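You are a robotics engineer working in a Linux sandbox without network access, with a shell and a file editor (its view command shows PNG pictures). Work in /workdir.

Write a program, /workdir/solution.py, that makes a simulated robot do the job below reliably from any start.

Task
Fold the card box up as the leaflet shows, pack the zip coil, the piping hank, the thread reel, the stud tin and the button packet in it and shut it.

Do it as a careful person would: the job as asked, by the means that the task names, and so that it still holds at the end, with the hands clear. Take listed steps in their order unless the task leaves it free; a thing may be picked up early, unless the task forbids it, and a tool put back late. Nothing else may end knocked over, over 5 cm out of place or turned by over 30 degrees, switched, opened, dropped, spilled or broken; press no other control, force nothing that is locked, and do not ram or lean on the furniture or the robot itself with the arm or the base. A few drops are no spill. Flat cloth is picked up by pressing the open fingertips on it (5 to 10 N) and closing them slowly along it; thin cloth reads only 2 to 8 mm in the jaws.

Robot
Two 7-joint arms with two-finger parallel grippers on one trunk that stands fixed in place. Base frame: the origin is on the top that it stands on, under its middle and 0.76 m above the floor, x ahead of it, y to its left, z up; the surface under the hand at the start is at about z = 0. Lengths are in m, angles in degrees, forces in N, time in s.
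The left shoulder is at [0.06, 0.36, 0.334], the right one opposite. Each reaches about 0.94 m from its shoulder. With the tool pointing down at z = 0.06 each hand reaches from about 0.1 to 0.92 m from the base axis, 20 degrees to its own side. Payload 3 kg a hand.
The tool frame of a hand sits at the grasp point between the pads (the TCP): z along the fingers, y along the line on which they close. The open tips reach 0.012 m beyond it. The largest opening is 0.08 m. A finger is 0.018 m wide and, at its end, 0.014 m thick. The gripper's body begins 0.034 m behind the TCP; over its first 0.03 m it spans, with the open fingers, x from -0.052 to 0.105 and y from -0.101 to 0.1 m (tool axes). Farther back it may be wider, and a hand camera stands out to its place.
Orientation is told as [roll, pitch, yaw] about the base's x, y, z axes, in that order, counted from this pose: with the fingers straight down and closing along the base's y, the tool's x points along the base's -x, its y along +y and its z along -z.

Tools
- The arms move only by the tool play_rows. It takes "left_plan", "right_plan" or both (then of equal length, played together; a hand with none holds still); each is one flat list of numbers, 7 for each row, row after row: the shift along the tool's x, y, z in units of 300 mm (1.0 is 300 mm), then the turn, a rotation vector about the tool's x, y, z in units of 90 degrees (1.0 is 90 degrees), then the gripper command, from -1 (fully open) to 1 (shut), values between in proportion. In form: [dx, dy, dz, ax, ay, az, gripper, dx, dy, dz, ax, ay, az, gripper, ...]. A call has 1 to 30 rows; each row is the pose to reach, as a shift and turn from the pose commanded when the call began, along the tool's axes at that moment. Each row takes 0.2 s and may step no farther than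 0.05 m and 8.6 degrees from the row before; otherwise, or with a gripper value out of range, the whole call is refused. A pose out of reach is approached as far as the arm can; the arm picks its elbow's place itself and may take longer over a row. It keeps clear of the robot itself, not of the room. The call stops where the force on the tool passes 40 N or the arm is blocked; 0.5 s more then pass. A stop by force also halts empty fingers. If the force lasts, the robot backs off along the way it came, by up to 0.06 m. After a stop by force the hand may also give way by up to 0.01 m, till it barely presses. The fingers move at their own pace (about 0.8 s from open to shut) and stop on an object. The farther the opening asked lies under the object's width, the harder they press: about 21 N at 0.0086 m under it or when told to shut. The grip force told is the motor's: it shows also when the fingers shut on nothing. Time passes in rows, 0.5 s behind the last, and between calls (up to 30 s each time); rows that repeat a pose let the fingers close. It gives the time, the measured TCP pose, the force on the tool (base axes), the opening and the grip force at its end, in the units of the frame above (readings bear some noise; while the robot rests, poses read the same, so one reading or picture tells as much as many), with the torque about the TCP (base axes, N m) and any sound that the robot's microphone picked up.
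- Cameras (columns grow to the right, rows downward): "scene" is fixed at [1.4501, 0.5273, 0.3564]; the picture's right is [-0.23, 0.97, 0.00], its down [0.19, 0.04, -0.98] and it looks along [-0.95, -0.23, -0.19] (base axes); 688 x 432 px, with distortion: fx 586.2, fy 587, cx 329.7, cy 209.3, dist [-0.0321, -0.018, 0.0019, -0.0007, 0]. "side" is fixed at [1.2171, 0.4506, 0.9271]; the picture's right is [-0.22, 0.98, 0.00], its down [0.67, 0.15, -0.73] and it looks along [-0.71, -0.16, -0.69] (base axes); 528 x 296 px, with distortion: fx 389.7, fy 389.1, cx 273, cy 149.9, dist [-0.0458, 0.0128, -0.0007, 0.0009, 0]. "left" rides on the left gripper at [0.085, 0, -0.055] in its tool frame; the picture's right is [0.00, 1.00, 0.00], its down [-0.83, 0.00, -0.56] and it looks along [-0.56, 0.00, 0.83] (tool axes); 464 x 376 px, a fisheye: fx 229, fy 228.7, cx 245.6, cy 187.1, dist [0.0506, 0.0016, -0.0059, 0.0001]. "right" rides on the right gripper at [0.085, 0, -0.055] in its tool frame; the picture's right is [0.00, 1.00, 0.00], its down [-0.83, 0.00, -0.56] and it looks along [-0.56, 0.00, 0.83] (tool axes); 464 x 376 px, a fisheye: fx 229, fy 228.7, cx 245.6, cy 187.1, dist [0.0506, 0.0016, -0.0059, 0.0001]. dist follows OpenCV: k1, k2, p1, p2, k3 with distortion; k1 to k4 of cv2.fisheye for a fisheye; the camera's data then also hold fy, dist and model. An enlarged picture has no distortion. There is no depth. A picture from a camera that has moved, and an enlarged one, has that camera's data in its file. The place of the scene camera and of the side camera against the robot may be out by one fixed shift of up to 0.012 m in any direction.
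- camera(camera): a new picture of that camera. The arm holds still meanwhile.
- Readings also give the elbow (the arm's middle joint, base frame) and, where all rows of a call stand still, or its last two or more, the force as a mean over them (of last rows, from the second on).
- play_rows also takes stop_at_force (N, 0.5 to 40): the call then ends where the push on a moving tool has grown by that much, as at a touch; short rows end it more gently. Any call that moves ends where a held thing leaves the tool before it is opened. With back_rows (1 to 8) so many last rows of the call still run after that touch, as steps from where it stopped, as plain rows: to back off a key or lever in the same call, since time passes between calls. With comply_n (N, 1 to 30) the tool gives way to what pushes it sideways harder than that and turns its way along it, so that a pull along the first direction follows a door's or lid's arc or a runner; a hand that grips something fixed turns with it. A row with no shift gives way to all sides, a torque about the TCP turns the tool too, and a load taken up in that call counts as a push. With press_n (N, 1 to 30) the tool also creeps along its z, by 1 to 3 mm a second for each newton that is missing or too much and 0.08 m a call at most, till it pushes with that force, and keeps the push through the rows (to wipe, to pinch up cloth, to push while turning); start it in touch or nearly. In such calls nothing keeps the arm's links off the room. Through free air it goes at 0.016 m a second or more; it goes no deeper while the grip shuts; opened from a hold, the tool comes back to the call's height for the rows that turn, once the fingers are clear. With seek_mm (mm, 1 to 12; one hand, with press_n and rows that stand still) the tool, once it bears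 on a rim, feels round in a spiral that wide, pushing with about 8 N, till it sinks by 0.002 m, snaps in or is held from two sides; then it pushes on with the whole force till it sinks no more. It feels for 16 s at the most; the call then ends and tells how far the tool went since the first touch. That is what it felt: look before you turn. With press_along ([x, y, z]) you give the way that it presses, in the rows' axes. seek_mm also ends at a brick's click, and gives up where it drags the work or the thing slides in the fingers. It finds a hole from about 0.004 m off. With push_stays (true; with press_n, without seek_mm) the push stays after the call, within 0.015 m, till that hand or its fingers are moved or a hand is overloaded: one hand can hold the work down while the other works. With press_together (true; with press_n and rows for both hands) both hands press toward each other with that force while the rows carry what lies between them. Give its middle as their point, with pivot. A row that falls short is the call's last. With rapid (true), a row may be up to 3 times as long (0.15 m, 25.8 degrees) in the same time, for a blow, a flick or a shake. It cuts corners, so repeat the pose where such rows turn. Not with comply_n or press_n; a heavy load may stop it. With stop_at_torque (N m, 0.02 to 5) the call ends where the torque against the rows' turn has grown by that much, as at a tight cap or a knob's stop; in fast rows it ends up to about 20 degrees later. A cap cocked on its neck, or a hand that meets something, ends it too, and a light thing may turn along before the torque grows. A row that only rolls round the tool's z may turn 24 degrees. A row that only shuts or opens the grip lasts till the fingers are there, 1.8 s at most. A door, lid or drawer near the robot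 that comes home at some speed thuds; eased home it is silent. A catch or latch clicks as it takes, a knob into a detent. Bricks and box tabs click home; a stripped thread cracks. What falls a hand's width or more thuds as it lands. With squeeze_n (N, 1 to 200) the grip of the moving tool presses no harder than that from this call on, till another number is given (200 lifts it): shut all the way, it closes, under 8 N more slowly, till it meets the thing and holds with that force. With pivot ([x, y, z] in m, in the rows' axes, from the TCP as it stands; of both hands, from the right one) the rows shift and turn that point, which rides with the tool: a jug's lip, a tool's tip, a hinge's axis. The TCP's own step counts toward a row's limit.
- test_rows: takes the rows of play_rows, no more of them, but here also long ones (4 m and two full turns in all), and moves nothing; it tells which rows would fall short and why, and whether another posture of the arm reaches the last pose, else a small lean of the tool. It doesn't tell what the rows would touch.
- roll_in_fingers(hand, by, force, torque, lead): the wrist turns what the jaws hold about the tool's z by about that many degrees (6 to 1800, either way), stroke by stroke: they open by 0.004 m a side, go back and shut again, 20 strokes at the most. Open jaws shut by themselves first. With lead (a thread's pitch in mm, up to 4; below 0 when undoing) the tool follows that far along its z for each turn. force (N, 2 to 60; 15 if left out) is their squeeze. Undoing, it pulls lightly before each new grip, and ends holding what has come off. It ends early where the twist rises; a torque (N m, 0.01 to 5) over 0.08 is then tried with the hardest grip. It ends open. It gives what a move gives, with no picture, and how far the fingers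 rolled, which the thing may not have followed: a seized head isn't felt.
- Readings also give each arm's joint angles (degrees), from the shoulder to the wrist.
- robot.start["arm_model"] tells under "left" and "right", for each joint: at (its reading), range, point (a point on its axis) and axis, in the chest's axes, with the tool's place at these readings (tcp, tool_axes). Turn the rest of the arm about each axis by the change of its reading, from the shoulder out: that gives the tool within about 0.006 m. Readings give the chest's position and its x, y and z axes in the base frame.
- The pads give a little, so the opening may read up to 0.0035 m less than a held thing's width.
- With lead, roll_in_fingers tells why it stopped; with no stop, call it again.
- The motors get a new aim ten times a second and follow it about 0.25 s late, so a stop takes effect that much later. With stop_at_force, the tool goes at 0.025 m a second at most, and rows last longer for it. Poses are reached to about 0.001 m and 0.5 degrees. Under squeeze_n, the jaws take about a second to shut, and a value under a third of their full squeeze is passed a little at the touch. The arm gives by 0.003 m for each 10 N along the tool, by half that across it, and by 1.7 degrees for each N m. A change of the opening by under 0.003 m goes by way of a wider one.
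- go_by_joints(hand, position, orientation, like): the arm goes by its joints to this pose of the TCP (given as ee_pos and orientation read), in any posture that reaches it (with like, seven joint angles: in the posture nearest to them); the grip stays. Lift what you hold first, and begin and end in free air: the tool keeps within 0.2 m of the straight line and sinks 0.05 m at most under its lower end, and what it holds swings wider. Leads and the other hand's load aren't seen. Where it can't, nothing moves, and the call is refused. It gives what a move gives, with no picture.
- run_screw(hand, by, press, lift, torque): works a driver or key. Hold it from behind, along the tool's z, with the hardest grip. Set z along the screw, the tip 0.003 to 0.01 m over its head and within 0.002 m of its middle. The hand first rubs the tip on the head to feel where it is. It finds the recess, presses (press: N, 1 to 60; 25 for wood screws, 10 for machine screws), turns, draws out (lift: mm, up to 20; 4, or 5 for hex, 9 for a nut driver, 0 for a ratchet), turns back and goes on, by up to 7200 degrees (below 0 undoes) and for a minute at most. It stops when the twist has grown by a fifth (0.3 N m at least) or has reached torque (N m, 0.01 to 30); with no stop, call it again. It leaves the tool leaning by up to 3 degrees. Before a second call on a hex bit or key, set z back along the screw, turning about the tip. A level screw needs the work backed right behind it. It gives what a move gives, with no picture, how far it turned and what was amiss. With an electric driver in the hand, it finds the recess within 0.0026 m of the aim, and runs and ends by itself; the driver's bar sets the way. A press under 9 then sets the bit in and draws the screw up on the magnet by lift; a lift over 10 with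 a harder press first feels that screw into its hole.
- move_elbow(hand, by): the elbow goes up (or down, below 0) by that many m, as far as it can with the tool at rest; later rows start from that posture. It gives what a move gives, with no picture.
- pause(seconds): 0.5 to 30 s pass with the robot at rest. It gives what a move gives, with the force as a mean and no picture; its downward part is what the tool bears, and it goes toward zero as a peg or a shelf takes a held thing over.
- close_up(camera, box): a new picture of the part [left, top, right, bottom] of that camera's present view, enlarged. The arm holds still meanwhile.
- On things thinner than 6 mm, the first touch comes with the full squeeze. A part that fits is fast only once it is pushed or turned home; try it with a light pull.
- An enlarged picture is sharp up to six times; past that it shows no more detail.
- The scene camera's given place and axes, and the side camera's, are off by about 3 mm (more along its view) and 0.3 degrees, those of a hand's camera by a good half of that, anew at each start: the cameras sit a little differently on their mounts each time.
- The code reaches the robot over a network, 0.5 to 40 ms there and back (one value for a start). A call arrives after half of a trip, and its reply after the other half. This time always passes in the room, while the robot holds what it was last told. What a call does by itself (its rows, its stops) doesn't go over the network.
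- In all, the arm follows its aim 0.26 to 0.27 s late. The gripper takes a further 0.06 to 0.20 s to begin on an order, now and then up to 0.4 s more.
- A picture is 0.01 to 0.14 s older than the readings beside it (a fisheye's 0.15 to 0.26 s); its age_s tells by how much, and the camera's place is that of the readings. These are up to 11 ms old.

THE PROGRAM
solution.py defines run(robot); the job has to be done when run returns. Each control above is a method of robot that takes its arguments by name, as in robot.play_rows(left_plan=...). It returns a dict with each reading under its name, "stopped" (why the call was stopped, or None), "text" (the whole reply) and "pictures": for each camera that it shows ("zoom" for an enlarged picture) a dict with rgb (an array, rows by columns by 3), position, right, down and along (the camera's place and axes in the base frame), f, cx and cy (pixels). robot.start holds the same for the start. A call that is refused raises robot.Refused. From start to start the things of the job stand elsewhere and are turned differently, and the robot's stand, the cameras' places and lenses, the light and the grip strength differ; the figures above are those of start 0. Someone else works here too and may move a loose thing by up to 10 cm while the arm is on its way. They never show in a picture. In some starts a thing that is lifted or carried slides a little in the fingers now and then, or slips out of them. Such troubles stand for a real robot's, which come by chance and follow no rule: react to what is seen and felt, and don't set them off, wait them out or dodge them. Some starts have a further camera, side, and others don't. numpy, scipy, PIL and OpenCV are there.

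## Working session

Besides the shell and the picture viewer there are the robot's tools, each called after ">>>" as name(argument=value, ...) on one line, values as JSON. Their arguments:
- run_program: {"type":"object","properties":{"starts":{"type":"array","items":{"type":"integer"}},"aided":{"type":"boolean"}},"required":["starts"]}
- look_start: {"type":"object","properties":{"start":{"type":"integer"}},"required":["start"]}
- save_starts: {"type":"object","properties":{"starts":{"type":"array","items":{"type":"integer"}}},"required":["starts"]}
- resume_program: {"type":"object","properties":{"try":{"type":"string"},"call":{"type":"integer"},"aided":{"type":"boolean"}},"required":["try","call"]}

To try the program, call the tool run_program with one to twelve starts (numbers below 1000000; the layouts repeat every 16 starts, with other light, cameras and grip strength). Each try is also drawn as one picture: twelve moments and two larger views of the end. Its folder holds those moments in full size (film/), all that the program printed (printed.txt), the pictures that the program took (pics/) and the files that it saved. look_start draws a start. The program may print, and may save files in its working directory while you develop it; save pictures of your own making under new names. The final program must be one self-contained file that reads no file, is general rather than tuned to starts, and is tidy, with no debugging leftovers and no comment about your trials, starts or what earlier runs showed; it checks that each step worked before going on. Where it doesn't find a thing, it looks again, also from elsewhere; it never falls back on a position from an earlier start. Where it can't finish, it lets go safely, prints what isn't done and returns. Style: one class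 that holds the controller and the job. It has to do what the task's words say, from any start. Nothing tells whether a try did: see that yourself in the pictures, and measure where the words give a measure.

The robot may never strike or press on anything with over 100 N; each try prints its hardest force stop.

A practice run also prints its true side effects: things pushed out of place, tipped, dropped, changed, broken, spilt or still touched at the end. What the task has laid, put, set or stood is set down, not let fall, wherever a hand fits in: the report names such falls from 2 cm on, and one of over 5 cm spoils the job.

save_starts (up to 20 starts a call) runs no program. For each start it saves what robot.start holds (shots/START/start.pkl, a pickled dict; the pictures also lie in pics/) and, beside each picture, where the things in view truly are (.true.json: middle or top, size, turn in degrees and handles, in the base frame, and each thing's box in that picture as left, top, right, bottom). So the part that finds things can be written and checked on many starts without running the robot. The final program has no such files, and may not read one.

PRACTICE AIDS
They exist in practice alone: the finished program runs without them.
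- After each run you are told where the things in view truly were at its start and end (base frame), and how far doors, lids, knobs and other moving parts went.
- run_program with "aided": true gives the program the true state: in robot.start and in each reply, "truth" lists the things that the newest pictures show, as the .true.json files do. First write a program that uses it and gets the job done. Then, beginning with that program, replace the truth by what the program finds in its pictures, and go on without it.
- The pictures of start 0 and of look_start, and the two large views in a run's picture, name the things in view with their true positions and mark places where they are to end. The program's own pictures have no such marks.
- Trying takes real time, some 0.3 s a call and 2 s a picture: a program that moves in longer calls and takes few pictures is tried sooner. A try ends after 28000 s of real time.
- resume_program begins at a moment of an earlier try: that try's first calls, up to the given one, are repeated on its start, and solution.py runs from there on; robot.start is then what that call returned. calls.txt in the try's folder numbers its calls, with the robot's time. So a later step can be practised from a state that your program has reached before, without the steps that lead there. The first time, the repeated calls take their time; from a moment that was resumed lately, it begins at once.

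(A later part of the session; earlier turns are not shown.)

```bash
cd /workdir && sed -n 255,429p src/2_card.py; sed -n 1,14p src/3_sight.py
```

```text
    hinge = crease(name, angles)[0][:2]
    flat = [x for x, panel in ((-0.22, "lid"), (-0.17, "lid"), (-0.115, "back wall"), (-0.05, "floor"), (0, "floor"), (0.05, "floor"),
                               (0.115, "front wall"), (0.17, "inner wall")) if panel not in blocks[0]]
    spots = [(x, y, 0) for x in flat for y in (-0.07, 0, 0.07) if 0.16 < norm(hinge - (x, y)) < 0.32]
    return dict(pairs=[(bundle(options, 0.05), hold_options(spots, states[::4], range(0, 360, 60)))], states=states[::2])


def jaw_pose(upright, along, x, z, width, tilt=0):
    """The pose of a hand across the front wall whose pad nearer the lid has its lower edge at (x, z); lengths in mm."""
    lean = turn(Y, -tilt)
    return (np.array([x, along, z]) + lean[:, 0] * width / 2) / 1000 + lean[:, 2] * TIP, lean @ upright


def squeeze_pose(upright, along, width, tilt):
    """The pose of jaws whose outer pad backs the front wall. Tilted, they draw the inner wall upwards as they close."""
    c, s = np.cos(np.radians(tilt)), np.sin(np.radians(tilt))
    return jaw_pose(upright, along, 88 - width * c + 17.5 * s, 42 - width * s - 17.5 * c, width, tilt)


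def roll_path(angles):
    """The way (x, z, opening) of the jaw that raises the front wall and takes the inner wall over the ears and down.

    It first presses close to the creases, so that the wall top's gives way before the inner wall's does.
    """
    over = [(76, 57, 64), (74, 55, 64), (54, 56, 64), (52, 45, 56), (52, 42, 39), (54, 30, 37), (58, 21, 33)]
    wall, top, inner = (angles[name] for name in ("front wall", "wall top", "inner wall"))
    if wall > 80 and top + inner > 135:
        return [(50, 66, 56), (50, 45, 50)] + over[-2:]
    walls, bends = np.radians(np.linspace(wall, 90, 6)), np.radians([0, top, top + inner])
    if top + inner < 35:
        x, z = 86.5 + np.cos(walls[:, None] + bends) @ (53, 7, 51) + 14.5, np.sin(walls[:, None] + bends) @ (53, 7, 51) - 17
        rise = [(x[0] + 12, z[0], 64), *zip(x, z, [64] * 6), (94, 78, 64), (87, 74, 64), (81, 68, 64)]
    else:
        a = np.c_[walls, walls + np.radians(min(top + 0.7 * inner, 95))]
        x, z = 86.5 + np.cos(a) @ (53, 20) + 14.5, 1.5 + np.sin(a) @ (53, 20) + 1.5
        rise = [(x[0] + 12, z[0] + 10, 64), *zip(x, z, [64] * 6)][:-1]
    return rise + over


def roll_job(angles):
    path, options = roll_path(angles), []
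    for flip, along in itertools.product((1, -1), (-20, 0, 20)):
        upright = pointing_down(flip * X)
        poses = [jaw_pose(upright, along, *path[i]) for i in (0, len(path) // 3, -4)]
        poses += [squeeze_pose(upright, along, 41, 22), jaw_pose(upright, along, 83.5, 10, 0)]
        options.append(option(poses, -abs(along) * 0.0001, along=along))
    state = flap_state(angles, "front wall", 180)
    spots = [(x, y, 0.05 * x - 0.1 * abs(y)) for x in (-0.23, -0.17, -0.115) for y in (-0.06, 0, 0.06)]
    return dict(pairs=[(bundle(options, 0.064), hold_options(spots, [state]))], states=[state], pressed=(0.09,))


def lift_pose(angles, wing, style, angle):
    """The pose of the hand that lifts the lid by a wing, which may turn in its jaws."""
    rotation, shift = panel_frames({**angles, "back wall": angle, "lid": 0, wing: 90})[wing]
    lean = np.interp(angle, [0, OVERFOLD["back wall"]], style["leans"])
    return shift + rotation @ (PANELS[wing][1] + 0.042 * PANELS[wing][2] - 0.035 * X), turn(Y, lean) @ pointing_down(style["flip"] * Y)


def lift_job(angles):
    """Raising the back wall with the lid; the holder stands on the side of the wing that is lifted if it can."""
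    keys = np.linspace(angles["back wall"], OVERFOLD["back wall"], 4)
    states = [{**angles, "back wall": key} for key in keys]
    pairs = []
    for wing, y in (("left wing", -0.1015), ("right wing", 0.1015)):
        options = []
        for flip, leans in itertools.product((1, -1), itertools.product((-25, -10, 5), (19, 26))):
            style = dict(flip=flip, leans=leans)
            poses = [lift_pose(angles, wing, style, key) for key in keys]
            if min(hand_room(*pose, CARD, raised_blocks(state), (wing,)) for pose, state in zip(poses, states)) > 0.002:
                options.append(option(poses + poses[1:2], -0.0001 * leans[0], style=style, wing=wing))
        spots = [(x, y, -0.1 * x) for x in (-0.025, -0.005, 0.015)] + [(x, -y, -0.1 * x - 0.006) for x in (-0.025, -0.005)]
        pairs.append((bundle(options, 0.04), clamp_options(states, spots)))
    return {"pairs": pairs, "states": states, "moves with the lid": True}


def fold_job(angles, name):
    special = {"inner wall": roll_job, "back wall": lift_job}
    return special[name](angles) if name in special else (ear_job if name in EARS else flap_job)(angles, name)


def lid_spot(wall, lid, tilt, radius, ahead, up):
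    """Where (x, z, tilt) the open hand is when its point so far ahead of the rear pad and up meets the lid at a radius."""
    rotation, shift = panel_frames({"back wall": wall, "lid": lid})["lid"]
    x, _, z = 1000 * shift + rotation @ (-139.5 - radius, 0, 0) - turn(Y, -tilt) @ (ahead, 0, up)
    return x, max(z, 6), tilt


def hook_spot(lid, x=-89.5, z=44):
    """Where the open hand is whose rear finger backs the back wall while its front finger keeps the lid at an angle."""
    a = np.radians(lid)
    return x, z, 90 - lid + np.degrees(np.arcsin((1.5 + (54.5 - z) * np.sin(a) + (x + 86.5) * np.cos(a)) / 80))


def lid_slope(angles):
    """The angle at which the lid's edge stands, seen from the crease of the back wall."""
    a = np.radians([angles["back wall"], angles["back wall"] + angles["lid"]])
    return np.degrees(np.arctan2(np.sin(a) @ (53, 165), np.cos(a) @ (53, 165)))


def raising_path(angles):
    """The end of the hand's body raises lid and back wall; the front finger breaks the lid's crease and slides up the lid."""
    path = []
    for wall in np.linspace(np.clip(lid_slope(angles) - 8, 18, 74), 90, 19):
        tilt = np.clip(1.1 * (wall - 21), 0, 43)
        radius, up = (165.5, 66) if wall + tilt < 90 else (np.interp(wall + tilt, [90, 133], [146, 128]), 47)
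        path.append(lid_spot(wall, 0, tilt, radius, 140, up))
    return [(path[0][0] - 12, *path[0][1:])] + path + [lid_spot(90, lid, 43, 62, 94.5, 0) for lid in (6, 12, 18)] + [hook_spot(48)]


# The other hand first keeps the box from sliding, then pushes the tuck's edge over the inner wall with the end of its body.
BRACING = [(126, 14, 0), (112.5, 14, 0)]
TUCKING = [(182, 45, 0)] + [(122.7 + 50.5 * np.sin(a), max(62.6 + 50.5 * np.cos(a), 13.2), 0) for a in np.radians(np.linspace(113, 168, 8))]


def shut_pose(style, x, z, tilt):
    return jaw_pose(*style, x, z, 80, tilt)


def shut_job(angles):
    pairs, path = [], raising_path(angles)
    for along in (0, -35, 35):
        styles = [(pointing_down(flip * X), along) for flip in (1, -1)]
        pair = []
        for spots in ([path[i] for i in (0, 6, 11, 19, -1)] + [hook_spot(65), hook_spot(76)], [BRACING[1], TUCKING[-1], TUCKING[0]]):
            poses = [[shut_pose(style, *spot) for spot in spots] for style in styles]
            pair.append(bundle([dict(poses=[(above(p[0][0], 0.175 if spots[0][0] < 0 else 0.115), p[0][1])] + p, style=style,
                                     merit=-0.0001 * abs(along)) for p, style in zip(poses, styles)], 0.08))
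        pairs.append(pair)
    states = [angles] + [{**angles, "back wall": wall, "lid": lid} for wall, lid in ((55, 0), (90, 0), (90, 16), (90, 32), (90, 48))]
    return {"pairs": pairs, "states": states, "pressed": (-0.06, 0.07), "moves with the lid": True}


# What is packed, in order: its width between the jaws, its other side (None if it is round), its height, its spot in the box.
GOODS = {"thread reel": (0.038, None, 0.028, (-0.001, 0.012)),
         "piping hank": (0.052, 0.066, 0.024, (-0.037, -0.043)),
         "button packet": (0.055, 0.040, 0.024, (-0.048, 0.041)),
         "zip coil": (0.050, None, 0.026, (0.041, -0.043)),
         "stud tin": (0.050, None, 0.022, (0.041, 0.043))}
GRIP_HEIGHT = 0.024


def pack_job(angles, name, packed):
    """Setting a thing down in the box. Only the left hand reaches all of the tray; near its own foot it has to lean."""
    width, length, height, spot = GOODS[name]
    options, blocks = [], raised_blocks(angles)
    for other in packed:
        half = np.array([GOODS[other][1] or GOODS[other][0], GOODS[other][0], 0]) / 2
        blocks[other] = np.eye(3), np.r_[GOODS[other][3], CARD], -half, half + Z * GOODS[other][2]
    foot = np.array([(x * (length or 0.8 * width) / 2, y * width / 2, -GRIP_HEIGHT) for x in (1, -1) for y in (1, -1)])
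    for flip, pitch, roll in itertools.product((1, -1), (0, -14, 14), (0, -10, 10, -19, 19)):
        tilt = turn(X, roll) @ turn(Y, pitch)
        rotation, point = tilt @ pointing_down(flip * Y), np.r_[spot, CARD] - tilt[2] @ foot[(foot @ tilt[2]).argmin()] * Z
        point[:2] += tilt[:2, 2] * (GRIP_HEIGHT - height / 2)
        rooms = [hand_room(point + Z * rise, rotation, width + 0.009, blocks, packed) for rise in (0, 0.003, 0.045, 0.09)]
        if min(rooms[1:]) > 0.002:
            options.append(option([(point + Z * 0.003 * (rooms[0] < 0.002), rotation)], -0.0008 * np.hypot(pitch, roll)))
    return dict(pairs=[(bundle(options, 0.06), None)], states=[angles], hands=("left",), yaws=(-115, 115))


def grip_options(angles):
    """Grips by which the box can be slid: across the two slots while it is flat, then on a wall."""
    grips, firm = [], angles["inner wall"] > 80
    if max(angles["left side"], angles["right side"]) < 55:
        for rotation, lean in leanings((0, 180), (-42, -33, 33, 42)):
            point = np.array([SLOT_X, 0, CARD]) - lowest_point(finger_points(0.079, 0.003) @ rotation.T)
            grips.append(dict(pose=(point, rotation), merit=0, panels=("floor",), width=0.079))
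    for name in [side for side in SIDES if angles[side] >= 55] + ["front wall"] * firm:
        point, axis, out, _ = crease(name, angles)
        inwards, panels = turn(axis, 0 if firm else 2.5), (name,) if name in SIDES else (name, *CHAINS[name], *EARS[:2])
        point = point + inwards @ Z * (0.047 if firm else 0.042) - out * 0.0035 * (name in CHAINS)
        for along, flip, lean in itertools.product((-0.04, 0, 0.04), (1, -1), (-30, -15, 0, 15, 30)):
            grips.append(dict(pose=(point + axis * along - Z * 0.0001 * firm * abs(lean), inwards @ turn(out, lean) @ pointing_down(flip * out)),
                              merit=-0.0002 * abs(lean), panels=panels, width=0.04))
    blocks = raised_blocks(angles)
    return [g for g in grips if hand_room(*g["pose"], g["width"], blocks, g["panels"]) > 0.002]
# ------------------------------------------------------------------------------------------------------------- sight

CAMERAS = ("scene", "left", "right")
# How far each camera may sit off its given place (m) and axes (rad), as a covariance.
MOUNT_PLAY = np.diag(np.repeat([0.008, 0.005, 0.0012, 0.003, 0.0012, 0.003], 3) ** 2)


def colours(rgb):
    """Lightness, warmth and greenness as logarithms, which exposure and colour cast only shift."""
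    red, green, blue = np.moveaxis(np.log(np.asarray(rgb, np.float32) + 4), -1, 0)
    return np.stack([(red + green + blue) / 3, red - blue, 2 * green - red - blue], -1)


def mounted(view, error):
```

```bash
cd /workdir && sed -n 1,300p src/4_motion.py
```

```text
# -------------------------------------------------------------------------------------------------------- controller

LATTICE = np.stack(np.meshgrid(np.arange(0.12, 0.47, 0.015), np.arange(0.07, 0.54, 0.015), np.arange(-186, 241, 6),
                               indexing="ij"), -1)


class BoxPacker:
    """The controller and the job. A stopped move raises InterruptedError, a step that can't be done RuntimeError."""

    def __init__(self, robot):
        self.robot = robot
        self.readings = dict(robot.start)
        self.aim = {hand: self.pose(hand) for hand in HANDS}
        self.opening = {hand: min(self.readings[f"{hand}_grip_width"], 0.08) for hand in HANDS}
        self.taken = {hand: self.joints(hand) for hand in HANDS}
        self.random = np.random.default_rng(0)
        self.busy, self.gripping, self.shunned, self.heard = [], {}, [], ""
        self.place, self.locked, self.rolls = None, False, 0
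        self.angles = dict.fromkeys(PANELS, 0.0)
        self.leaflet = self.leaflet_foot = self.tray = self.table_edge = None
        self.goods, self.packed, self.unseen = {}, {}, set()
        self.mounts, self.mount_play, self.tints = np.zeros((len(CAMERAS), 6)), MOUNT_PLAY, dict.fromkeys(CAMERAS, 0)

    # ------------------------------------------------------------------------------------------ readings and moves

    def call(self, control, **arguments):
        reply = getattr(self.robot, control)(**arguments)
        self.readings.update(reply)
        self.heard += "".join(line for line in reply["text"].splitlines() if line.startswith("heard"))
        return reply

    def pose(self, hand):
        rotation = Rotation.from_euler("xyz", self.readings[f"{hand}_orientation"], degrees=True).as_matrix() @ DOWN
        return np.array(self.readings[f"{hand}_ee_pos"]), rotation

    def joints(self, hand):
        return np.radians(SIGNS[hand] * self.readings[f"{hand}_joint angles"] + OFFSETS)

    def force(self, hand):
        return np.array(self.readings[f"{hand}_force"])

    def on_table(self, point, rotation=np.eye(3)):
        """A pose given in the box's frame, in the base frame."""
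        frame, origin = place_frame(self.place)
        return origin + frame @ point, frame @ rotation

    def play(self, hand, rows, **options):
        """Plays rows of (point, rotation, opening). Card may slip from the jaws unheeded unless they have taken it."""
        while rows:
            part, (origin, axes) = rows[:30], self.aim[hand]
            plan = [np.r_[axes.T @ (p - origin) / 0.3, Rotation.from_matrix(axes.T @ r).as_rotvec() / (np.pi / 2), 1 - w / 0.04]
                    for p, r, w in part]
            reply = self.call("play_rows", **{f"{hand}_plan": np.concatenate(plan).tolist()}, **options)
            stop = reply["stopped"] or ("out of reach" if "out of reach" in reply["text"] else "")
            self.aim[hand], self.opening[hand], rows = part[-1][:2], part[-1][2], rows[30:]
            if stop:
                self.aim.update({h: self.pose(h) for h in HANDS if h == hand or "force" in stop})
                self.shunned += [(hand, self.taken[hand])] * (stop == "out of reach")
                slip = re.search(r"row (\d+).*left the tool", stop)
                if not slip or hand in self.gripping:
                    raise InterruptedError(stop)
                rows = part[max(int(slip[1]) - 2, 0):] + rows

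    def move(self, hand, *stops, step=0.04, **options):
        """Goes straight from stop to stop; each is a point or a dict of `point`, `rotation`, `opening`, `step`."""
        (point, rotation), opening, rows = self.aim[hand], self.opening[hand], []
        for stop in stops:
            stop = stop if isinstance(stop, dict) else dict(point=stop)
            goal, facing, opening = stop.get("point", point), stop.get("rotation", rotation), stop.get("opening", opening)
            spin = Rotation.from_matrix(rotation.T @ facing).as_rotvec()
            count = max(1, int(np.ceil(max(norm(goal - point) / stop.get("step", step), np.degrees(norm(spin)) / 8))))
            rows += [(point + (goal - point) * k, rotation @ Rotation.from_rotvec(spin * k).as_matrix(), opening)
                     for k in np.arange(1, count + 1) / count]
            point, rotation = goal, facing
        self.play(hand, rows, **options)

    def grip(self, hand, opening, rows=4, **options):
        self.play(hand, [(*self.aim[hand], opening)] * rows, **options)

    def push(self, hand, way, newtons, step, ease=False):
        """Creeps along a way until the hand pushes with that force, or back if it may ease; tells whether it does."""
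        for _ in range(6):
            missing = newtons + self.force(hand) @ way
            if ease and missing < -3:
                self.move(hand, self.aim[hand][0] + way * missing / 4000, step=step)
                return True
            if missing < 1.5 + 0.04 * newtons:
                return True
            self.move(hand, self.aim[hand][0] + way * np.clip(missing / 3000, 0.001, 0.0035), step=step)
        return False

    def take(self, hand, rows=5, squeeze=200):
        """Shuts the jaws and gives the width of what they hold."""
        self.gripping[hand] = 0.08
        self.grip(hand, 0, rows, squeeze_n=squeeze)
        self.gripping[hand] = np.clip(self.readings[f"{hand}_grip_width"] + 0.009, 0.03, 0.08)
        return self.readings[f"{hand}_grip_width"]

    def release(self, hand):
        if hand in self.gripping:
            self.grip(hand, self.gripping[hand], 3, squeeze_n=200)
            del self.gripping[hand]

    def let_go(self):
        """Opens what grips and lifts the hands that are at work, the one that came last first."""
        while self.busy:
            hand = self.busy.pop()
            for aside in (0, 0, 0.02, 0.04):
                with contextlib.suppress(InterruptedError):
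                    self.release(hand)
                    point = self.pose(hand)[0]
                    point += aside * unit((point - FOOT[OTHER[hand]]) * [1, 1, 0])
                    self.move(hand, dict(point=point + Z * 0.003, step=0.004), above(point))
                    break

    # -------------------------------------------------------------------------------------------------- clearances

    def room_for_spheres(self, centres, radii):
        """Clearance of spheres on a forearm or hand from the leaflet, the tray, the robot's pole and its feet."""
        x, y, z = np.moveaxis(centres, -1, 0)
        room = np.minimum(block_distance(centres, self.leaflet) - 0.01, block_distance(centres, self.tray))
        room = np.minimum(room, np.hypot(x + 0.11 * z, y) - np.interp(z, [0.16, 0.17, 0.38, 0.45], [0.075, 0.04, 0.04, 0.065]))
        to_foot = np.sqrt((x - FOOT["left"][0]) ** 2 + (np.abs(y) - FOOT["left"][1]) ** 2 + np.maximum(z - 0.12, 0) ** 2)
        walls = np.minimum(np.minimum(x + 0.21, 0.85 - x), np.minimum(y + 0.53, 0.85 - y))
        return (np.minimum(np.minimum(room, to_foot - 0.107), walls) - radii).min(-1)

    def room_for_arm(self, hand, spheres, blocks):
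        """Clearance of an arm from the room, both shoulders and the tall parts of the box."""
        links = ARM & ~PALM
        room = np.minimum(self.room_for_spheres(spheres[..., ARM, :], RADII[ARM]), (spheres[..., links, 2] - RADII[links]).min(-1) - 0.07)
        room = np.minimum(room, sphere_gap(spheres[..., WRIST, :], RADII[WRIST], spheres[..., SHOULDER, :], RADII[SHOULDER]) + 0.006)
        shoulder = FOOT[OTHER[hand]] + np.outer((0.17, 0.25, 0.333), Z)
        room = np.minimum(room, sphere_gap(spheres[..., ARM, :], RADII[ARM], shoulder, np.full(3, 0.06)))
        for block in blocks:
            room = np.minimum(room, (block_distance(spheres[..., links, :], block) - RADII[links]).min(-1))
        return room

    @staticmethod
    def card_blocks(place, states, least_height=0.0):
        frame, origin = place_frame(place)
        return [(frame @ r, origin + frame @ s, low, high) for state in states for r, s, low, high in raised_blocks(state).values()
                if s[2] + np.maximum(r[2] * low, r[2] * high).sum() > least_height]

    def overhang(self, places, rim):
        """How far the box's weight lies beyond a safe line inside the table's left edge."""
        s = np.sin(np.radians(places[..., 2]))
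        weight = np.maximum(-0.04 * s, -0.08 * s) if rim[:, 0].min() < -0.25 else np.maximum(0.035, -0.07 * s)
        return places[..., 1] + weight + 0.035 - self.table_edge

    def supported(self, job, places):
        """Whether the spots of the box on which a job presses lie on the table."""
        spots = places[..., 1:2] + np.array(job.get("pressed", (0,))) * np.sin(np.radians(places[..., 2:]))
        return (spots < self.table_edge - 0.003).all(-1) | ("pressed" not in job)

    def room_for_box(self, places, rim, leeway=0.0):
        """Clearance of the card's rim at the places. What lies flat passes under the robot's foot and pole."""
        yaw = np.radians(places[..., 2:])
        c, s = np.cos(yaw), np.sin(yaw)
        x, y = places[..., :1] + c * rim[:, 0] - s * rim[:, 1], places[..., 1:2] + s * rim[:, 0] + c * rim[:, 1]
        ground = np.stack([x, y, 0 * x], -1)
        room = np.minimum(block_distance(ground, self.leaflet_foot), block_distance(ground + np.outer(rim[:, 2], Z), self.tray))
        up = rim[:, 2] > 0.008
        behind, aside = FOOT["left"][0] - x[..., up], y[..., up] - FOOT["left"][1]
        to_foot = np.hypot(behind - np.clip(behind, 0, 0.1), aside + 0.004) - 0.094
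        room[..., up] = np.minimum(room[..., up], np.minimum(to_foot, np.hypot(x[..., up], y[..., up]) - 0.055))
        return np.minimum(np.minimum(room, x + 0.22).min(-1), leeway - self.overhang(places, rim))

    # ---------------------------------------------------------------------------------------------------- postures

    def postures(self, hand, options, place, blocks, step=9.0, most=60, avoid=None):
        """Postures that carry a hand through options of a bundle: arrays of clearance, merit, option and joint path."""
        if not options["options"]:
            return None
        frame, origin = place_frame(place)
        points, rotations = origin + options["points"] @ frame.T, frame @ options["rotations"]
        palm = points[..., None, :] + SPHERES[PALM, 1:4] @ np.swapaxes(rotations, -1, -2)
        room = np.minimum(self.room_for_spheres(palm, RADII[PALM]),
                          self.room_for_spheres(tip_spheres(points, rotations, options["width"]), 0.012)).min(1)
        if avoid is not None:
            pressed = (points[:, -1, 1] < self.table_edge - 0.015) | (options["width"] == 0.08)
            apart = sphere_gap(palm[:, -1, None, None], RADII[PALM], avoid[..., WRIST, :], RADII[WRIST]).min(2).max(1)
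            room = np.where(pressed, np.minimum(room, apart), -1)
        wrist = norm(points - 0.207 * rotations[..., 2] - FOOT[hand] - 0.333 * Z).min(1)
        rank = np.minimum(room, 0.018) + options["merit"] + 0.3 * np.minimum(wrist - 0.3, 0)
        chosen = [i for i in np.argsort(-rank) if room[i] > -0.003 and wrist[i] > 0.19][:most]
        if not chosen:
            return None
        joints, index = solve_arm(hand, points[chosen, 0], rotations[chosen, 0], step)
        index, (low, high) = np.array(chosen)[index], LIMITS[hand]
        clear, path = np.minimum(room[index], 0.018), np.zeros((len(index), 0, 7))
        for k in range(points.shape[1]):
            if not len(index):
                return None
            if k:
                joints, miss = follow(hand, joints, points[index, k], rotations[index, k])
                clear = np.where(miss > 0.003, -1, clear)
            slack = np.minimum(joints - low, high - joints)
            slack[:, 3] = np.minimum(2 * slack[:, 3], -0.6 - joints[:, 3])
            clear = np.minimum(clear, np.minimum(0.15 * (slack.min(1) - 0.06), self.room_for_arm(hand, arm_spheres(hand, joints), blocks)))
            path, good = np.concatenate([path, joints[:, None]], 1), clear > -0.003
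            joints, index, clear, path = joints[good], index[good], clear[good], path[good]
        if not len(index):
            return None
        start = path[:, 0]
        merit = (options["merit"][index] - 0.004 * start[:, 2] ** 2 - 0.002 * np.abs(start[:, 4]) - 0.008 * (np.abs(start[:, 1]) < 0.1)
                 - 0.001 * np.abs(start - self.joints(hand)).sum(1) + self.random.normal(0, 0.0005, len(index)))
        for posture in (q for name, q in self.shunned if name == hand):
            clear[np.abs(start - posture).max(1) < 0.2] = -0.002
        return clear, merit, index, path

    def plan_hand(self, hand, work, hold, place, job):
        """The best postures for `hand` to do the work while the other one holds, or keeps away if `hold` is None."""
        other, states = OTHER[hand], job["states"]
        blocks = self.card_blocks(place, states, 0.075)
        found = self.postures(hand, work, place, [] if job.get("moves with the lid") else blocks)
        if found is None:
            return None
        clear, merit, index, path = found
        best = []
        for i in np.argsort(-clear - merit):
            if len(best) < 10 and all(np.abs(path[i, 0] - path[j, 0]).max() > 0.45 for j in best):
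                best.append(i)
        spheres = arm_spheres(hand, path[best])
        if hold is None:
            idle = np.vstack([self.joints(other), PARKED[other]])
            room = np.minimum(self.room_in_passing(other, idle, self.card_blocks(place, states)) + 0.01, 0.018)
            partner = room, np.r_[0.006, 0, 0, 0], None, idle[:, None]
        else:
            partner = self.postures(other, hold, place, blocks, 15.0, 36, spheres)
            if partner is None:
                return None
        partner_spheres, plan = arm_spheres(other, partner[3]), None
        for i, poses in zip(best, spheres):
            both, alive = np.minimum(partner[0], clear[i]), np.arange(len(partner[0]))
            for pose, k in [(pose, -1) for pose in poses[::-1]] + [(poses[k and -1], k) for k in range(partner[3].shape[1] - 1)]:
                alive = alive[both[alive] + merit[i] + partner[1][alive] > (plan["score"] if plan else -0.1)]
                if len(alive):
                    both[alive] = np.minimum(both[alive], sphere_gap(partner_spheres[alive, k], RADII, pose, RADII))
            score = both[alive] + merit[i] + partner[1][alive] + 5 * np.minimum(both[alive], 0)
            if len(alive) and (plan is None or score.max() > plan["score"]):
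                j = alive[score.argmax()]
                plan = dict(score=score.max(), clear=both[j], hand=hand, work=work["options"][index[i]],
                            hold=hold and hold["options"][partner[2][j]], postures={hand: path[i, 0], other: partner[3][j, 0]})
        return plan

    def plan_job(self, job, place):
        if not self.supported(job, place):
            return None
        plans = [self.plan_hand(hand, work, hold, place, job)
                 for work, hold in job["pairs"] for hand in job.get("hands", HANDS)]
        plan = max((p for p in plans if p and p["clear"] > 0), key=lambda p: p["score"], default=None)
        return plan if plan and ("needs" not in job or job["needs"](place)) else None

    def plan_alone(self, options, width=0.0, hands=HANDS, place=None):
        """The best way for one hand to follow one of the options, which are given in the base frame."""
        place = self.place if place is None else place
        frame, origin = place_frame(place)
        local = [dict(o, poses=[(frame.T @ (p - origin), frame.T @ r) for p, r in o["poses"]]) for o in options]
        return self.plan_job(dict(pairs=[(bundle(local, width), None)], states=[self.angles], hands=hands), place)

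    # ------------------------------------------------------------------------------------------------------ travel

    def room_in_passing(self, hand, joints, blocks, other=None):
        spheres, tool = arm_spheres(hand, joints), joint_frames(hand, joints)[:, 7]
        room = self.room_for_arm(hand, spheres, ())
        if other is not None:
            room = np.minimum(room, sphere_gap(spheres, RADII, arm_spheres(OTHER[hand], other), RADII))
        tips = tip_spheres(tool[:, :3, 3], tool[:, :3, :3], self.opening[hand])
        centres, radii = np.concatenate([spheres[:, WRIST], tips], 1), np.r_[RADII[WRIST], np.full(4, 0.016)]
        room = np.minimum(room, np.minimum(self.room_for_spheres(tips, 0.016), (centres[..., 2] - radii).min(-1) - 0.045))
        for block in blocks:
            room = np.minimum(room, (block_distance(centres, block) - radii).min(-1) - 0.01)
        return room

    def wish(self, hand, joints, target):
        """A posture worth trying next: the hand shifted, the arm parked, or something on the way to the target."""
        kind, noise = self.random.integers(6), self.random.normal(0, 1, 7)
        if kind < 2:
            tool = joint_frames(hand, joints[None])[:, 7]
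            joints = follow(hand, joints[None], tool[:, :3, 3] + 0.08 * noise[:3] + 0.1 * kind * Z, tool[:, :3, :3])[0][0]
        elif kind == 2:
            joints = np.r_[PARKED[hand][self.random.integers(len(PARKED[hand]))][:6], (joints[6] + target[6]) / 2]
        else:
            joints = joints + (target - joints) * self.random.uniform(0, 1.2) + 0.2 * (kind - 3) * noise
        return np.clip(joints, LIMITS[hand][0] + 0.1, LIMITS[hand][1] - 0.1)

    def route(self, goal, direct):
        """Pairs of postures that lead to a goal with one arm moving at a time, found by growing a tree from either end."""
        ends, blocks = np.array([[self.joints(hand) for hand in HANDS], goal]), self.card_blocks(self.place, [self.angles])
        rooms = np.array([[self.room_in_passing(HANDS[i], end[i:i + 1], blocks, end[1 - i])[0] for i in (0, 1)] for end in ends])

        def advance(pair, i, posture):
            line = np.linspace(pair[i], posture, int(np.abs(posture - pair[i]).max() / 0.06) + 2)
            need = (rooms[:, i] + 0.03 * np.abs(line[:, None] - ends[:, i]).max(2)).min(1) - 0.003
            free = self.room_in_passing(HANDS[i], line, blocks, pair[1 - i]) > np.minimum(need, 0.012)
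            moved = pair.copy()
            moved[i] = line[-1 if free.all() else max(free.argmin() - 2, 0)]
            return moved

        def join(a, b):
```

```bash
cd /workdir && sed -n 300,520p src/4_motion.py; cat src/5_look.py
```

```text
        def join(a, b):
            for i in (0, 1):
                middle = advance(a, i, b[i])
                if (middle[i] == b[i]).all() and (advance(middle, 1 - i, b[1 - i]) == b).all():
                    return [middle, b]
            return None

        trees, path = [[[end]] for end in ends], [*ends] if direct and join(*ends) else None
        for attempt in range(1200 * (rooms[1].min() > -0.01)):
            if path:
                break
            grown, met, i = trees[attempt % 2], trees[1 - attempt % 2], self.random.integers(2)
            branch = grown[int(len(grown) * self.random.uniform() ** 0.6)] if attempt % 10 > 1 else grown[0]
            node = advance(branch[-1], i, self.wish(HANDS[i], branch[-1][i], met[0][0][i]))
            if np.abs(node - branch[-1]).max() > 0.15 and abs(node[i, 1]) > 0.1:
                grown.append(branch + [node])
                for nearest in [min(met, key=lambda b: np.abs(b[-1] - node).sum()), met[self.random.integers(len(met))]]:
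                    if not path and join(*(node, nearest[-1])[::-1 if attempt % 2 else 1]):
                        path = (grown[-1] + nearest[::-1])[::-1 if attempt % 2 else 1]
        route, at = path and [path[0]], 0
        while path and at < len(path) - 1:
            for k in range(len(path) - 1 if direct or at else 1, at, -1):
                steps = join(path[at], path[k])
                if steps:
                    break
            route, at = route + (steps or [path[k]]), k
        return route

    @staticmethod
    def legs(hand, start, goal):
        """Splits a move by joints so that the tool keeps near a straight line in each leg."""
        for count in itertools.count(1):
            track = joint_frames(hand, np.linspace(start, goal, 8 * count + 1))[:, 7, :3, 3]
            parts = [track[8 * i:8 * i + 9] for i in range(count)]
            if all(norm(p - np.linspace(p[0], p[-1], 9)).max() < 0.12 and p[:, 2].min() > p[[0, -1], 2].min() - 0.03 for p in parts):
                break
        choices = [[start + (goal - start) * (i + d) / count for d in (0, -0.15, 0.15, -0.3, 0.3)] for i in range(1, count)]
        return [next((q for q in c if abs(q[1]) > 0.1), c[0]) for c in choices] + [goal]

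    def travel(self, hand, start, goal):
        """Moves one arm by its joints and tells whether it kept to the way."""
        for posture in self.legs(hand, start, goal):
            tool = joint_frames(hand, posture)[7]
            try:
                reply = self.call("go_by_joints", hand=hand, position=tool[:3, 3].tolist(),
                                  orientation=Rotation.from_matrix(tool[:3, :3] @ DOWN).as_euler("xyz", degrees=True).tolist(),
                                  like=(SIGNS[hand] * (np.degrees(posture) - OFFSETS)).tolist())
            except self.robot.Refused:
                return False
            self.aim[hand] = self.pose(hand) if reply["stopped"] else (tool[:3, 3], tool[:3, :3])
            if reply["stopped"] or np.abs(self.joints(hand) - posture).max() > 0.25:
                return False
        return True

    def take_postures(self, goals):
        """Brings both arms to their postures; where one refuses or strays, a new route is found from there."""
        self.taken = goals
        for attempt in range(4):
            route = self.route([goals[hand] for hand in HANDS], attempt == 0)
            if route is None:
                break
            if all(self.travel(hand, a[i], b[i]) for a, b in zip(route, route[1:]) for i, hand in enumerate(HANDS)
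                   if np.abs(b[i] - a[i]).max() > 0.01):
                return True
        self.shunned += list(goals.items())
        return False

    def hover(self, hands, spot, height, yaws=range(0, 360, 30)):
        """Brings one of the hands to look down on a spot of the table; gives that hand, or None."""
        shifts = [np.zeros(3)] + [turn(Z, a) @ X * r for a in range(0, 360, 60) for r in (0.06, 0.12)]
        options = [option([(np.r_[spot[:2], height - 0.03] + shift, turn(Z, yaw) @ DOWN)],
                          -0.1 * norm(shift) - 0.1 * max(shift @ turn(Z, yaw)[:, 0], 0)) for yaw in yaws for shift in shifts]
        plan = self.plan_alone(options, 0.08, hands)
        return plan["hand"] if plan and self.take_postures(plan["postures"]) else None

    # --------------------------------------------------------------------------------------------- placing the box

    def box_ways(self):
        """The cost of sliding the box to each place of the lattice, and a function that gives the way there."""
        rim, nodes = card_rim(self.angles), LATTICE.reshape(-1, 3)
        leeway = max(self.overhang(self.place, rim) + 0.006, 0)
        room = np.concatenate([self.room_for_box(part, rim, leeway) for part in np.array_split(nodes, 20)])
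        least = min(self.room_for_box(self.place, rim, leeway) - 0.004, 0.002)
        toll = np.where(room > least, 1 + 300 * np.maximum(0.012 - room, 0), np.inf)
        grid, links = np.arange(len(nodes)).reshape(LATTICE.shape[:3]), []
        for step in [s for s in itertools.product((-1, 0, 1), repeat=3) if s > (0, 0, 0)]:
            a, b = (grid[tuple(slice(max(k * d, 0), n + min(k * d, 0)) for d, n in zip(step, grid.shape))].ravel() for k in (1, -1))
            cost = place_span(nodes[a], nodes[b]) * (toll[a] + toll[b]) / 2
            links.append(np.c_[a, b, cost][np.isfinite(cost)])
        near = np.flatnonzero((place_span(nodes, self.place) < 0.03) & np.isfinite(toll))
        links.append(np.c_[np.full(len(near), len(nodes)), near, (place_span(nodes[near], self.place) + 1e-6) * toll[near]])
        a, b, cost = np.vstack(links).T
        graph = sparse.csr_matrix((cost, (a.astype(int), b.astype(int))), shape=(len(nodes) + 1,) * 2)
        costs, previous = dijkstra(graph, directed=False, indices=len(nodes), return_predecessors=True)

        def way_to(node):
            way = []
            while node != len(nodes):
                way, node = [nodes[node]] + way, previous[node]
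            way, kept = np.array([self.place] + way), [0]
            rooms = np.minimum(self.room_for_box(way, rim, leeway), 0.011) - 0.001
            while kept[-1] < len(way) - 1:
                at = kept[-1]
                kept.append(next(k for k in range(len(way) - 1, at, -1) if k == at + 1 or (
                    self.room_for_box(place_line(way[at], way[k], 0.012), rim, leeway) > np.interp(
                        np.linspace(at, k, len(place_line(way[at], way[k], 0.012))), np.arange(len(way)), rooms)).all()))
            return np.vstack([way[:1]] + [place_line(way[a], way[b], 0.03)[1:] for a, b in zip(kept, kept[1:])])

        return costs[:-1], way_to

    def ease(self, job, places):
        """A quick guess at how well the arms can do a job at the places."""
        pairs = [(work, hold) for work, hold in job["pairs"] if work["options"] and (hold is None or hold["options"])]
        if not pairs:
            return np.zeros(len(places))
        work, hold = pairs[len(pairs) // 2]
        spots = [b["points"][:, 1:, :2].mean(0) for b in (work, hold or work)]
        yaw = np.radians(places[:, 2:])
        spots = [np.stack([places[:, :1] + np.cos(yaw) * s[:, 0] - np.sin(yaw) * s[:, 1],
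                           places[:, 1:2] + np.sin(yaw) * s[:, 0] + np.cos(yaw) * s[:, 1], 0 * yaw * s[:, 0]], -1) for s in spots]
        to_foot = [norm(s - FOOT["left"]).min(1) for s in spots]
        free = sum(np.minimum(block_distance(s, self.leaflet_foot).min(1), 0.1) for s in spots)
        leftwards = (spots[0].mean(1) - spots[1].mean(1)) @ (0.5, 0.85, 0)
        return 0.5 * free + np.max([np.minimum(to_foot[a], 0.32) + np.minimum(to_foot[1 - a], 0.22) + 0.25 * s * leftwards
                                    for a, s in ((0, 1), (1, -1))], 0)

    def find_place(self, job, rim, ahead):
        """The way to a place where the job, and if possible the jobs ahead, can be done with room to spare."""
        costs, way_to = self.box_ways()
        low, high = job.get("yaws", (-999, 999))
        places = LATTICE.reshape(-1, 3)
        nodes = np.flatnonzero(np.isfinite(costs) & (places[:, 2] > low) & (places[:, 2] < high) & self.supported(job, places + 0.004 * Y))
        room = np.concatenate([self.room_for_box(part, rim) for part in np.array_split(places[nodes], 20)])
        nodes, room = nodes[room > 0.007], room[room > 0.007]
        places = places[nodes]
        promise = self.ease(job, places) + sum(0.5 * self.ease(j, places) for j in ahead) + np.minimum(room, 0.025) - 0.12 * costs[nodes]
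        best, best_worth = None, 0.0
        for attempt in range(min(90, len(places))):
            i = promise.argmax()
            span = place_span(places, places[i])
            promise -= np.where(span < 0.03, 1, 0.02 * np.exp(-span / 0.08))
            plan = self.plan_job(job, places[i])
            worth = plan and min(plan["clear"], room[i], 0.012) * (1 + sum(
                j.get("yaws", (-999,))[0] < places[i, 2] and self.plan_job(j, places[i]) is not None for j in ahead))
            if plan and worth > best_worth:
                best, best_worth = nodes[i], worth
            if best_worth >= np.interp(attempt, [0, 12, 30, 60], [0.011 * (1 + len(ahead)), 0.011, 0.008, 0.004]):
                break
        return None if best is None else way_to(best)

    def slide_box(self, way):
        """Slides the box along a way, in as many grips as that takes."""
        for _ in range(4):
            grips = grip_options(self.angles)
            for count in sorted({len(way), 2 * len(way) // 3 + 1, len(way) // 3 + 1, 3, 2} & set(range(2, len(way) + 1)))[::-1]:
                frames = [place_frame(place) for place in way[:count]]
                plan = self.plan_alone([option([(o + f @ g["pose"][0], f @ g["pose"][1]) for f, o in frames], g["merit"], grip=g)
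                                        for g in grips], 0.04)
                if plan:
                    break
            else:
                break
            if not self.take_postures(plan["postures"]):
                continue
            if not self.confirm_place():
                break
            with contextlib.suppress(InterruptedError):
                self.drag(plan["hand"], plan["work"]["grip"], way[1:count])
            self.let_go()
            self.locate_box()
            if count == len(way) or place_span(self.place, way[count - 1]) > 0.03:
                break
            way = np.vstack([self.place, way[count:]])

    def drag(self, hand, grip, places):
        point, rotation = self.on_table(*grip["pose"])
        self.busy.append(hand)
        self.move(hand, dict(point=above(point), rotation=rotation, opening=grip["width"]), squeeze_n=200)
        if "floor" in grip["panels"]:
            self.move(hand, point + Z * 0.012, dict(point=point + Z * 0.001, step=0.004), dict(point=point - Z * 0.002, step=0.001))
            self.push(hand, -Z, 6, 0.001)
            self.gripping[hand] = 0.08
            self.grip(hand, SLOT_SPAN - 0.008, 6, squeeze_n=12)
            held = abs(self.readings[f"{hand}_grip_width"] - SLOT_SPAN) < 0.003
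        else:
            self.move(hand, point, step=0.02)
            held = self.take(hand, squeeze=15) > 0.001
        if held and len(places):
            sunk = self.aim[hand][0] - point
            try:
                self.move(hand, *[dict(point=o + f @ grip["pose"][0] + sunk, rotation=f @ grip["pose"][1])
                                  for f, o in map(place_frame, places)], step=0.014)
            finally:
                point, rotation = self.pose(hand)
                frame = rotation @ grip["pose"][1].T
                yaw = np.degrees(np.arctan2(frame[1, 0], frame[0, 0]))
                self.place = np.r_[(point - frame @ grip["pose"][0])[:2], (yaw - places[-1, 2] + 180) % 360 - 180 + places[-1, 2]]

    def stage(self, make_job, ahead=(), arms=True):
        """Brings the box and both arms to where a job can be done, and gives the plan for it."""
        for attempt in range(8):
            job = make_job()
            rim = np.unique(np.vstack([card_rim(state) for state in job["states"] + [self.angles]]).round(4), axis=0)
            low, high = job.get("yaws", (-999, 999))
            fits = self.room_for_box(self.place, rim) > 0.001 and low - 10 < self.place[2] < high + 10
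            plan = self.plan_job(job, self.place) if fits else None
            if plan is None or plan["clear"] < (0.005 if attempt == 0 else 0.001):
                way = self.find_place(job, rim, [make() for make in ahead] if attempt == 0 else [])
                if way is None and plan is None:
                    break
                if way is not None:
                    self.slide_box(way)
                    if place_span(self.place, way[0]) > 0.003:
                        continue
            if plan and (not arms or self.take_postures(plan["postures"]) and self.confirm_place()):
                return plan
        raise RuntimeError("no place was found at which both hands reach the box")
    # ----------------------------------------------------------------------------------------------------- looking

    def obstructions(self):
        """Spheres round all that may hide the card: centres and radii."""
        parts = [(np.r_[thing[:2], 0.016][None], [0.034]) for thing in {**self.goods, **self.packed}.values()]
        for hand in HANDS:
            parts += [(arm_spheres(hand, self.joints(hand)), RADII),
                      (tip_spheres(*self.pose(hand), self.readings[f"{hand}_grip_width"]), [0.015, 0.018] * 2),
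                      (FOOT[hand] + [(0, 0, 0.01), (-0.07, 0, 0.01), (0, 0, 0.09), (-0.06, 0, 0.08)], [0.095, 0.1, 0.08, 0.085])]
        if self.tray:
            parts.append((self.tray[1] + TRAY_RIM @ self.tray[0].T - 0.007 * Z, [0.009] * len(TRAY_RIM)))
        return map(np.concatenate, zip(*parts))

    def picture(self, camera, around):
        """A new picture; that of the scene camera is enlarged round the given points, or whole if there are none."""
        if camera in HANDS:
            return self.call("camera", camera=camera)["pictures"][camera]
        scene = mounted(self.robot.start["pictures"]["scene"], self.mounts[0])
        size = scene["rgb"].shape[1::-1]
        pixels = np.array([(0, 0), size]) if around is None else project(scene, around)
        box = np.r_[np.clip(pixels.min(0) - 20, 0, np.subtract(size, 60)), np.clip(pixels.max(0) + 20, 60, size)]
        return self.call("close_up", camera="scene", box=box.round().astype(int).tolist())["pictures"]["zoom"]

    def view(self, camera, around=None):
        view = mounted(dict(self.picture(camera, around), camera=camera), self.mounts[CAMERAS.index(camera)])
        shades = colours(cv2.GaussianBlur(view["rgb"].astype(np.float32), (0, 0), 0.7)) - self.tints[camera]
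        return dict(view, maps=np.dstack([shades, free_range(view, *self.obstructions())]).astype(np.float32))

    def box_views(self, cameras=CAMERAS):
        return [self.view(camera, placed(card_rim(self.angles), self.place[None])[0]) for camera in cameras]

    def doubts(self, names):
        """By how many degrees each panel may have turned; the named ones have just been worked on."""
        fast = SPRUNG["inner wall"] if self.locked else ()
        loose = [name for name in ORDER[1:] if abs(self.angles[name]) > 3 or name == "lid" and self.angles["back wall"] > 3]
        return np.array([0.3 if name in fast else 35 if name in names else 5 if name in loose else
                         1 if name in ("front wall", "back wall", "lid") else 0.3 for name in ORDER[1:]])

    def track(self, views, names=()):
        """Finds the box and the angles of its panels in the views; tells whether they bear it out."""
        doubts = np.r_[0.005, 0.005, 3, self.doubts(names)]
        guesses = [self.angles] + [{**self.angles, "back wall": wall, "lid": lid} for wall, lid in LID_GUESSES * ("lid" in names)]

        def match(place, angles):
            return match_card(views, np.r_[place, [angles[name] for name in ORDER[1:]]], doubts, self.mounts, self.mount_play)

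        def best(matches):
            return max(matches, key=lambda found: found[3][1] - 0.3 * found[3][0])

        found = best(match(self.place, angles) for angles in guesses)
        for spread in ((0.04, 0.04, 20), (0.13, 0.13, 60)):
            if found[3][1] < 0.48 * found[3][0]:
                found = best([found] + [match(search(functools.partial(overlap, views, card_surface(angles)), self.place, spread, 2000)[0], angles)
                                        for angles in guesses])
        state, mounts, covariance, (seen, borne) = found
        self.quality = borne / max(seen, 1), seen, borne, np.sqrt(covariance.diagonal())
        if borne < max(0.4 * seen, 15):
            return False
        self.mounts, self.mount_play = mounts, covariance[len(state):, len(state):] + MOUNT_PLAY / 5000
        self.place, self.unseen = state[:3], [name for name in names if covariance.diagonal()[ORDER.index(name) + 2] > 25]
        self.angles.update({name: angle for name, angle, doubt in zip(ORDER[1:], state[3:], doubts[3:]) if doubt > 1})
        return True
```

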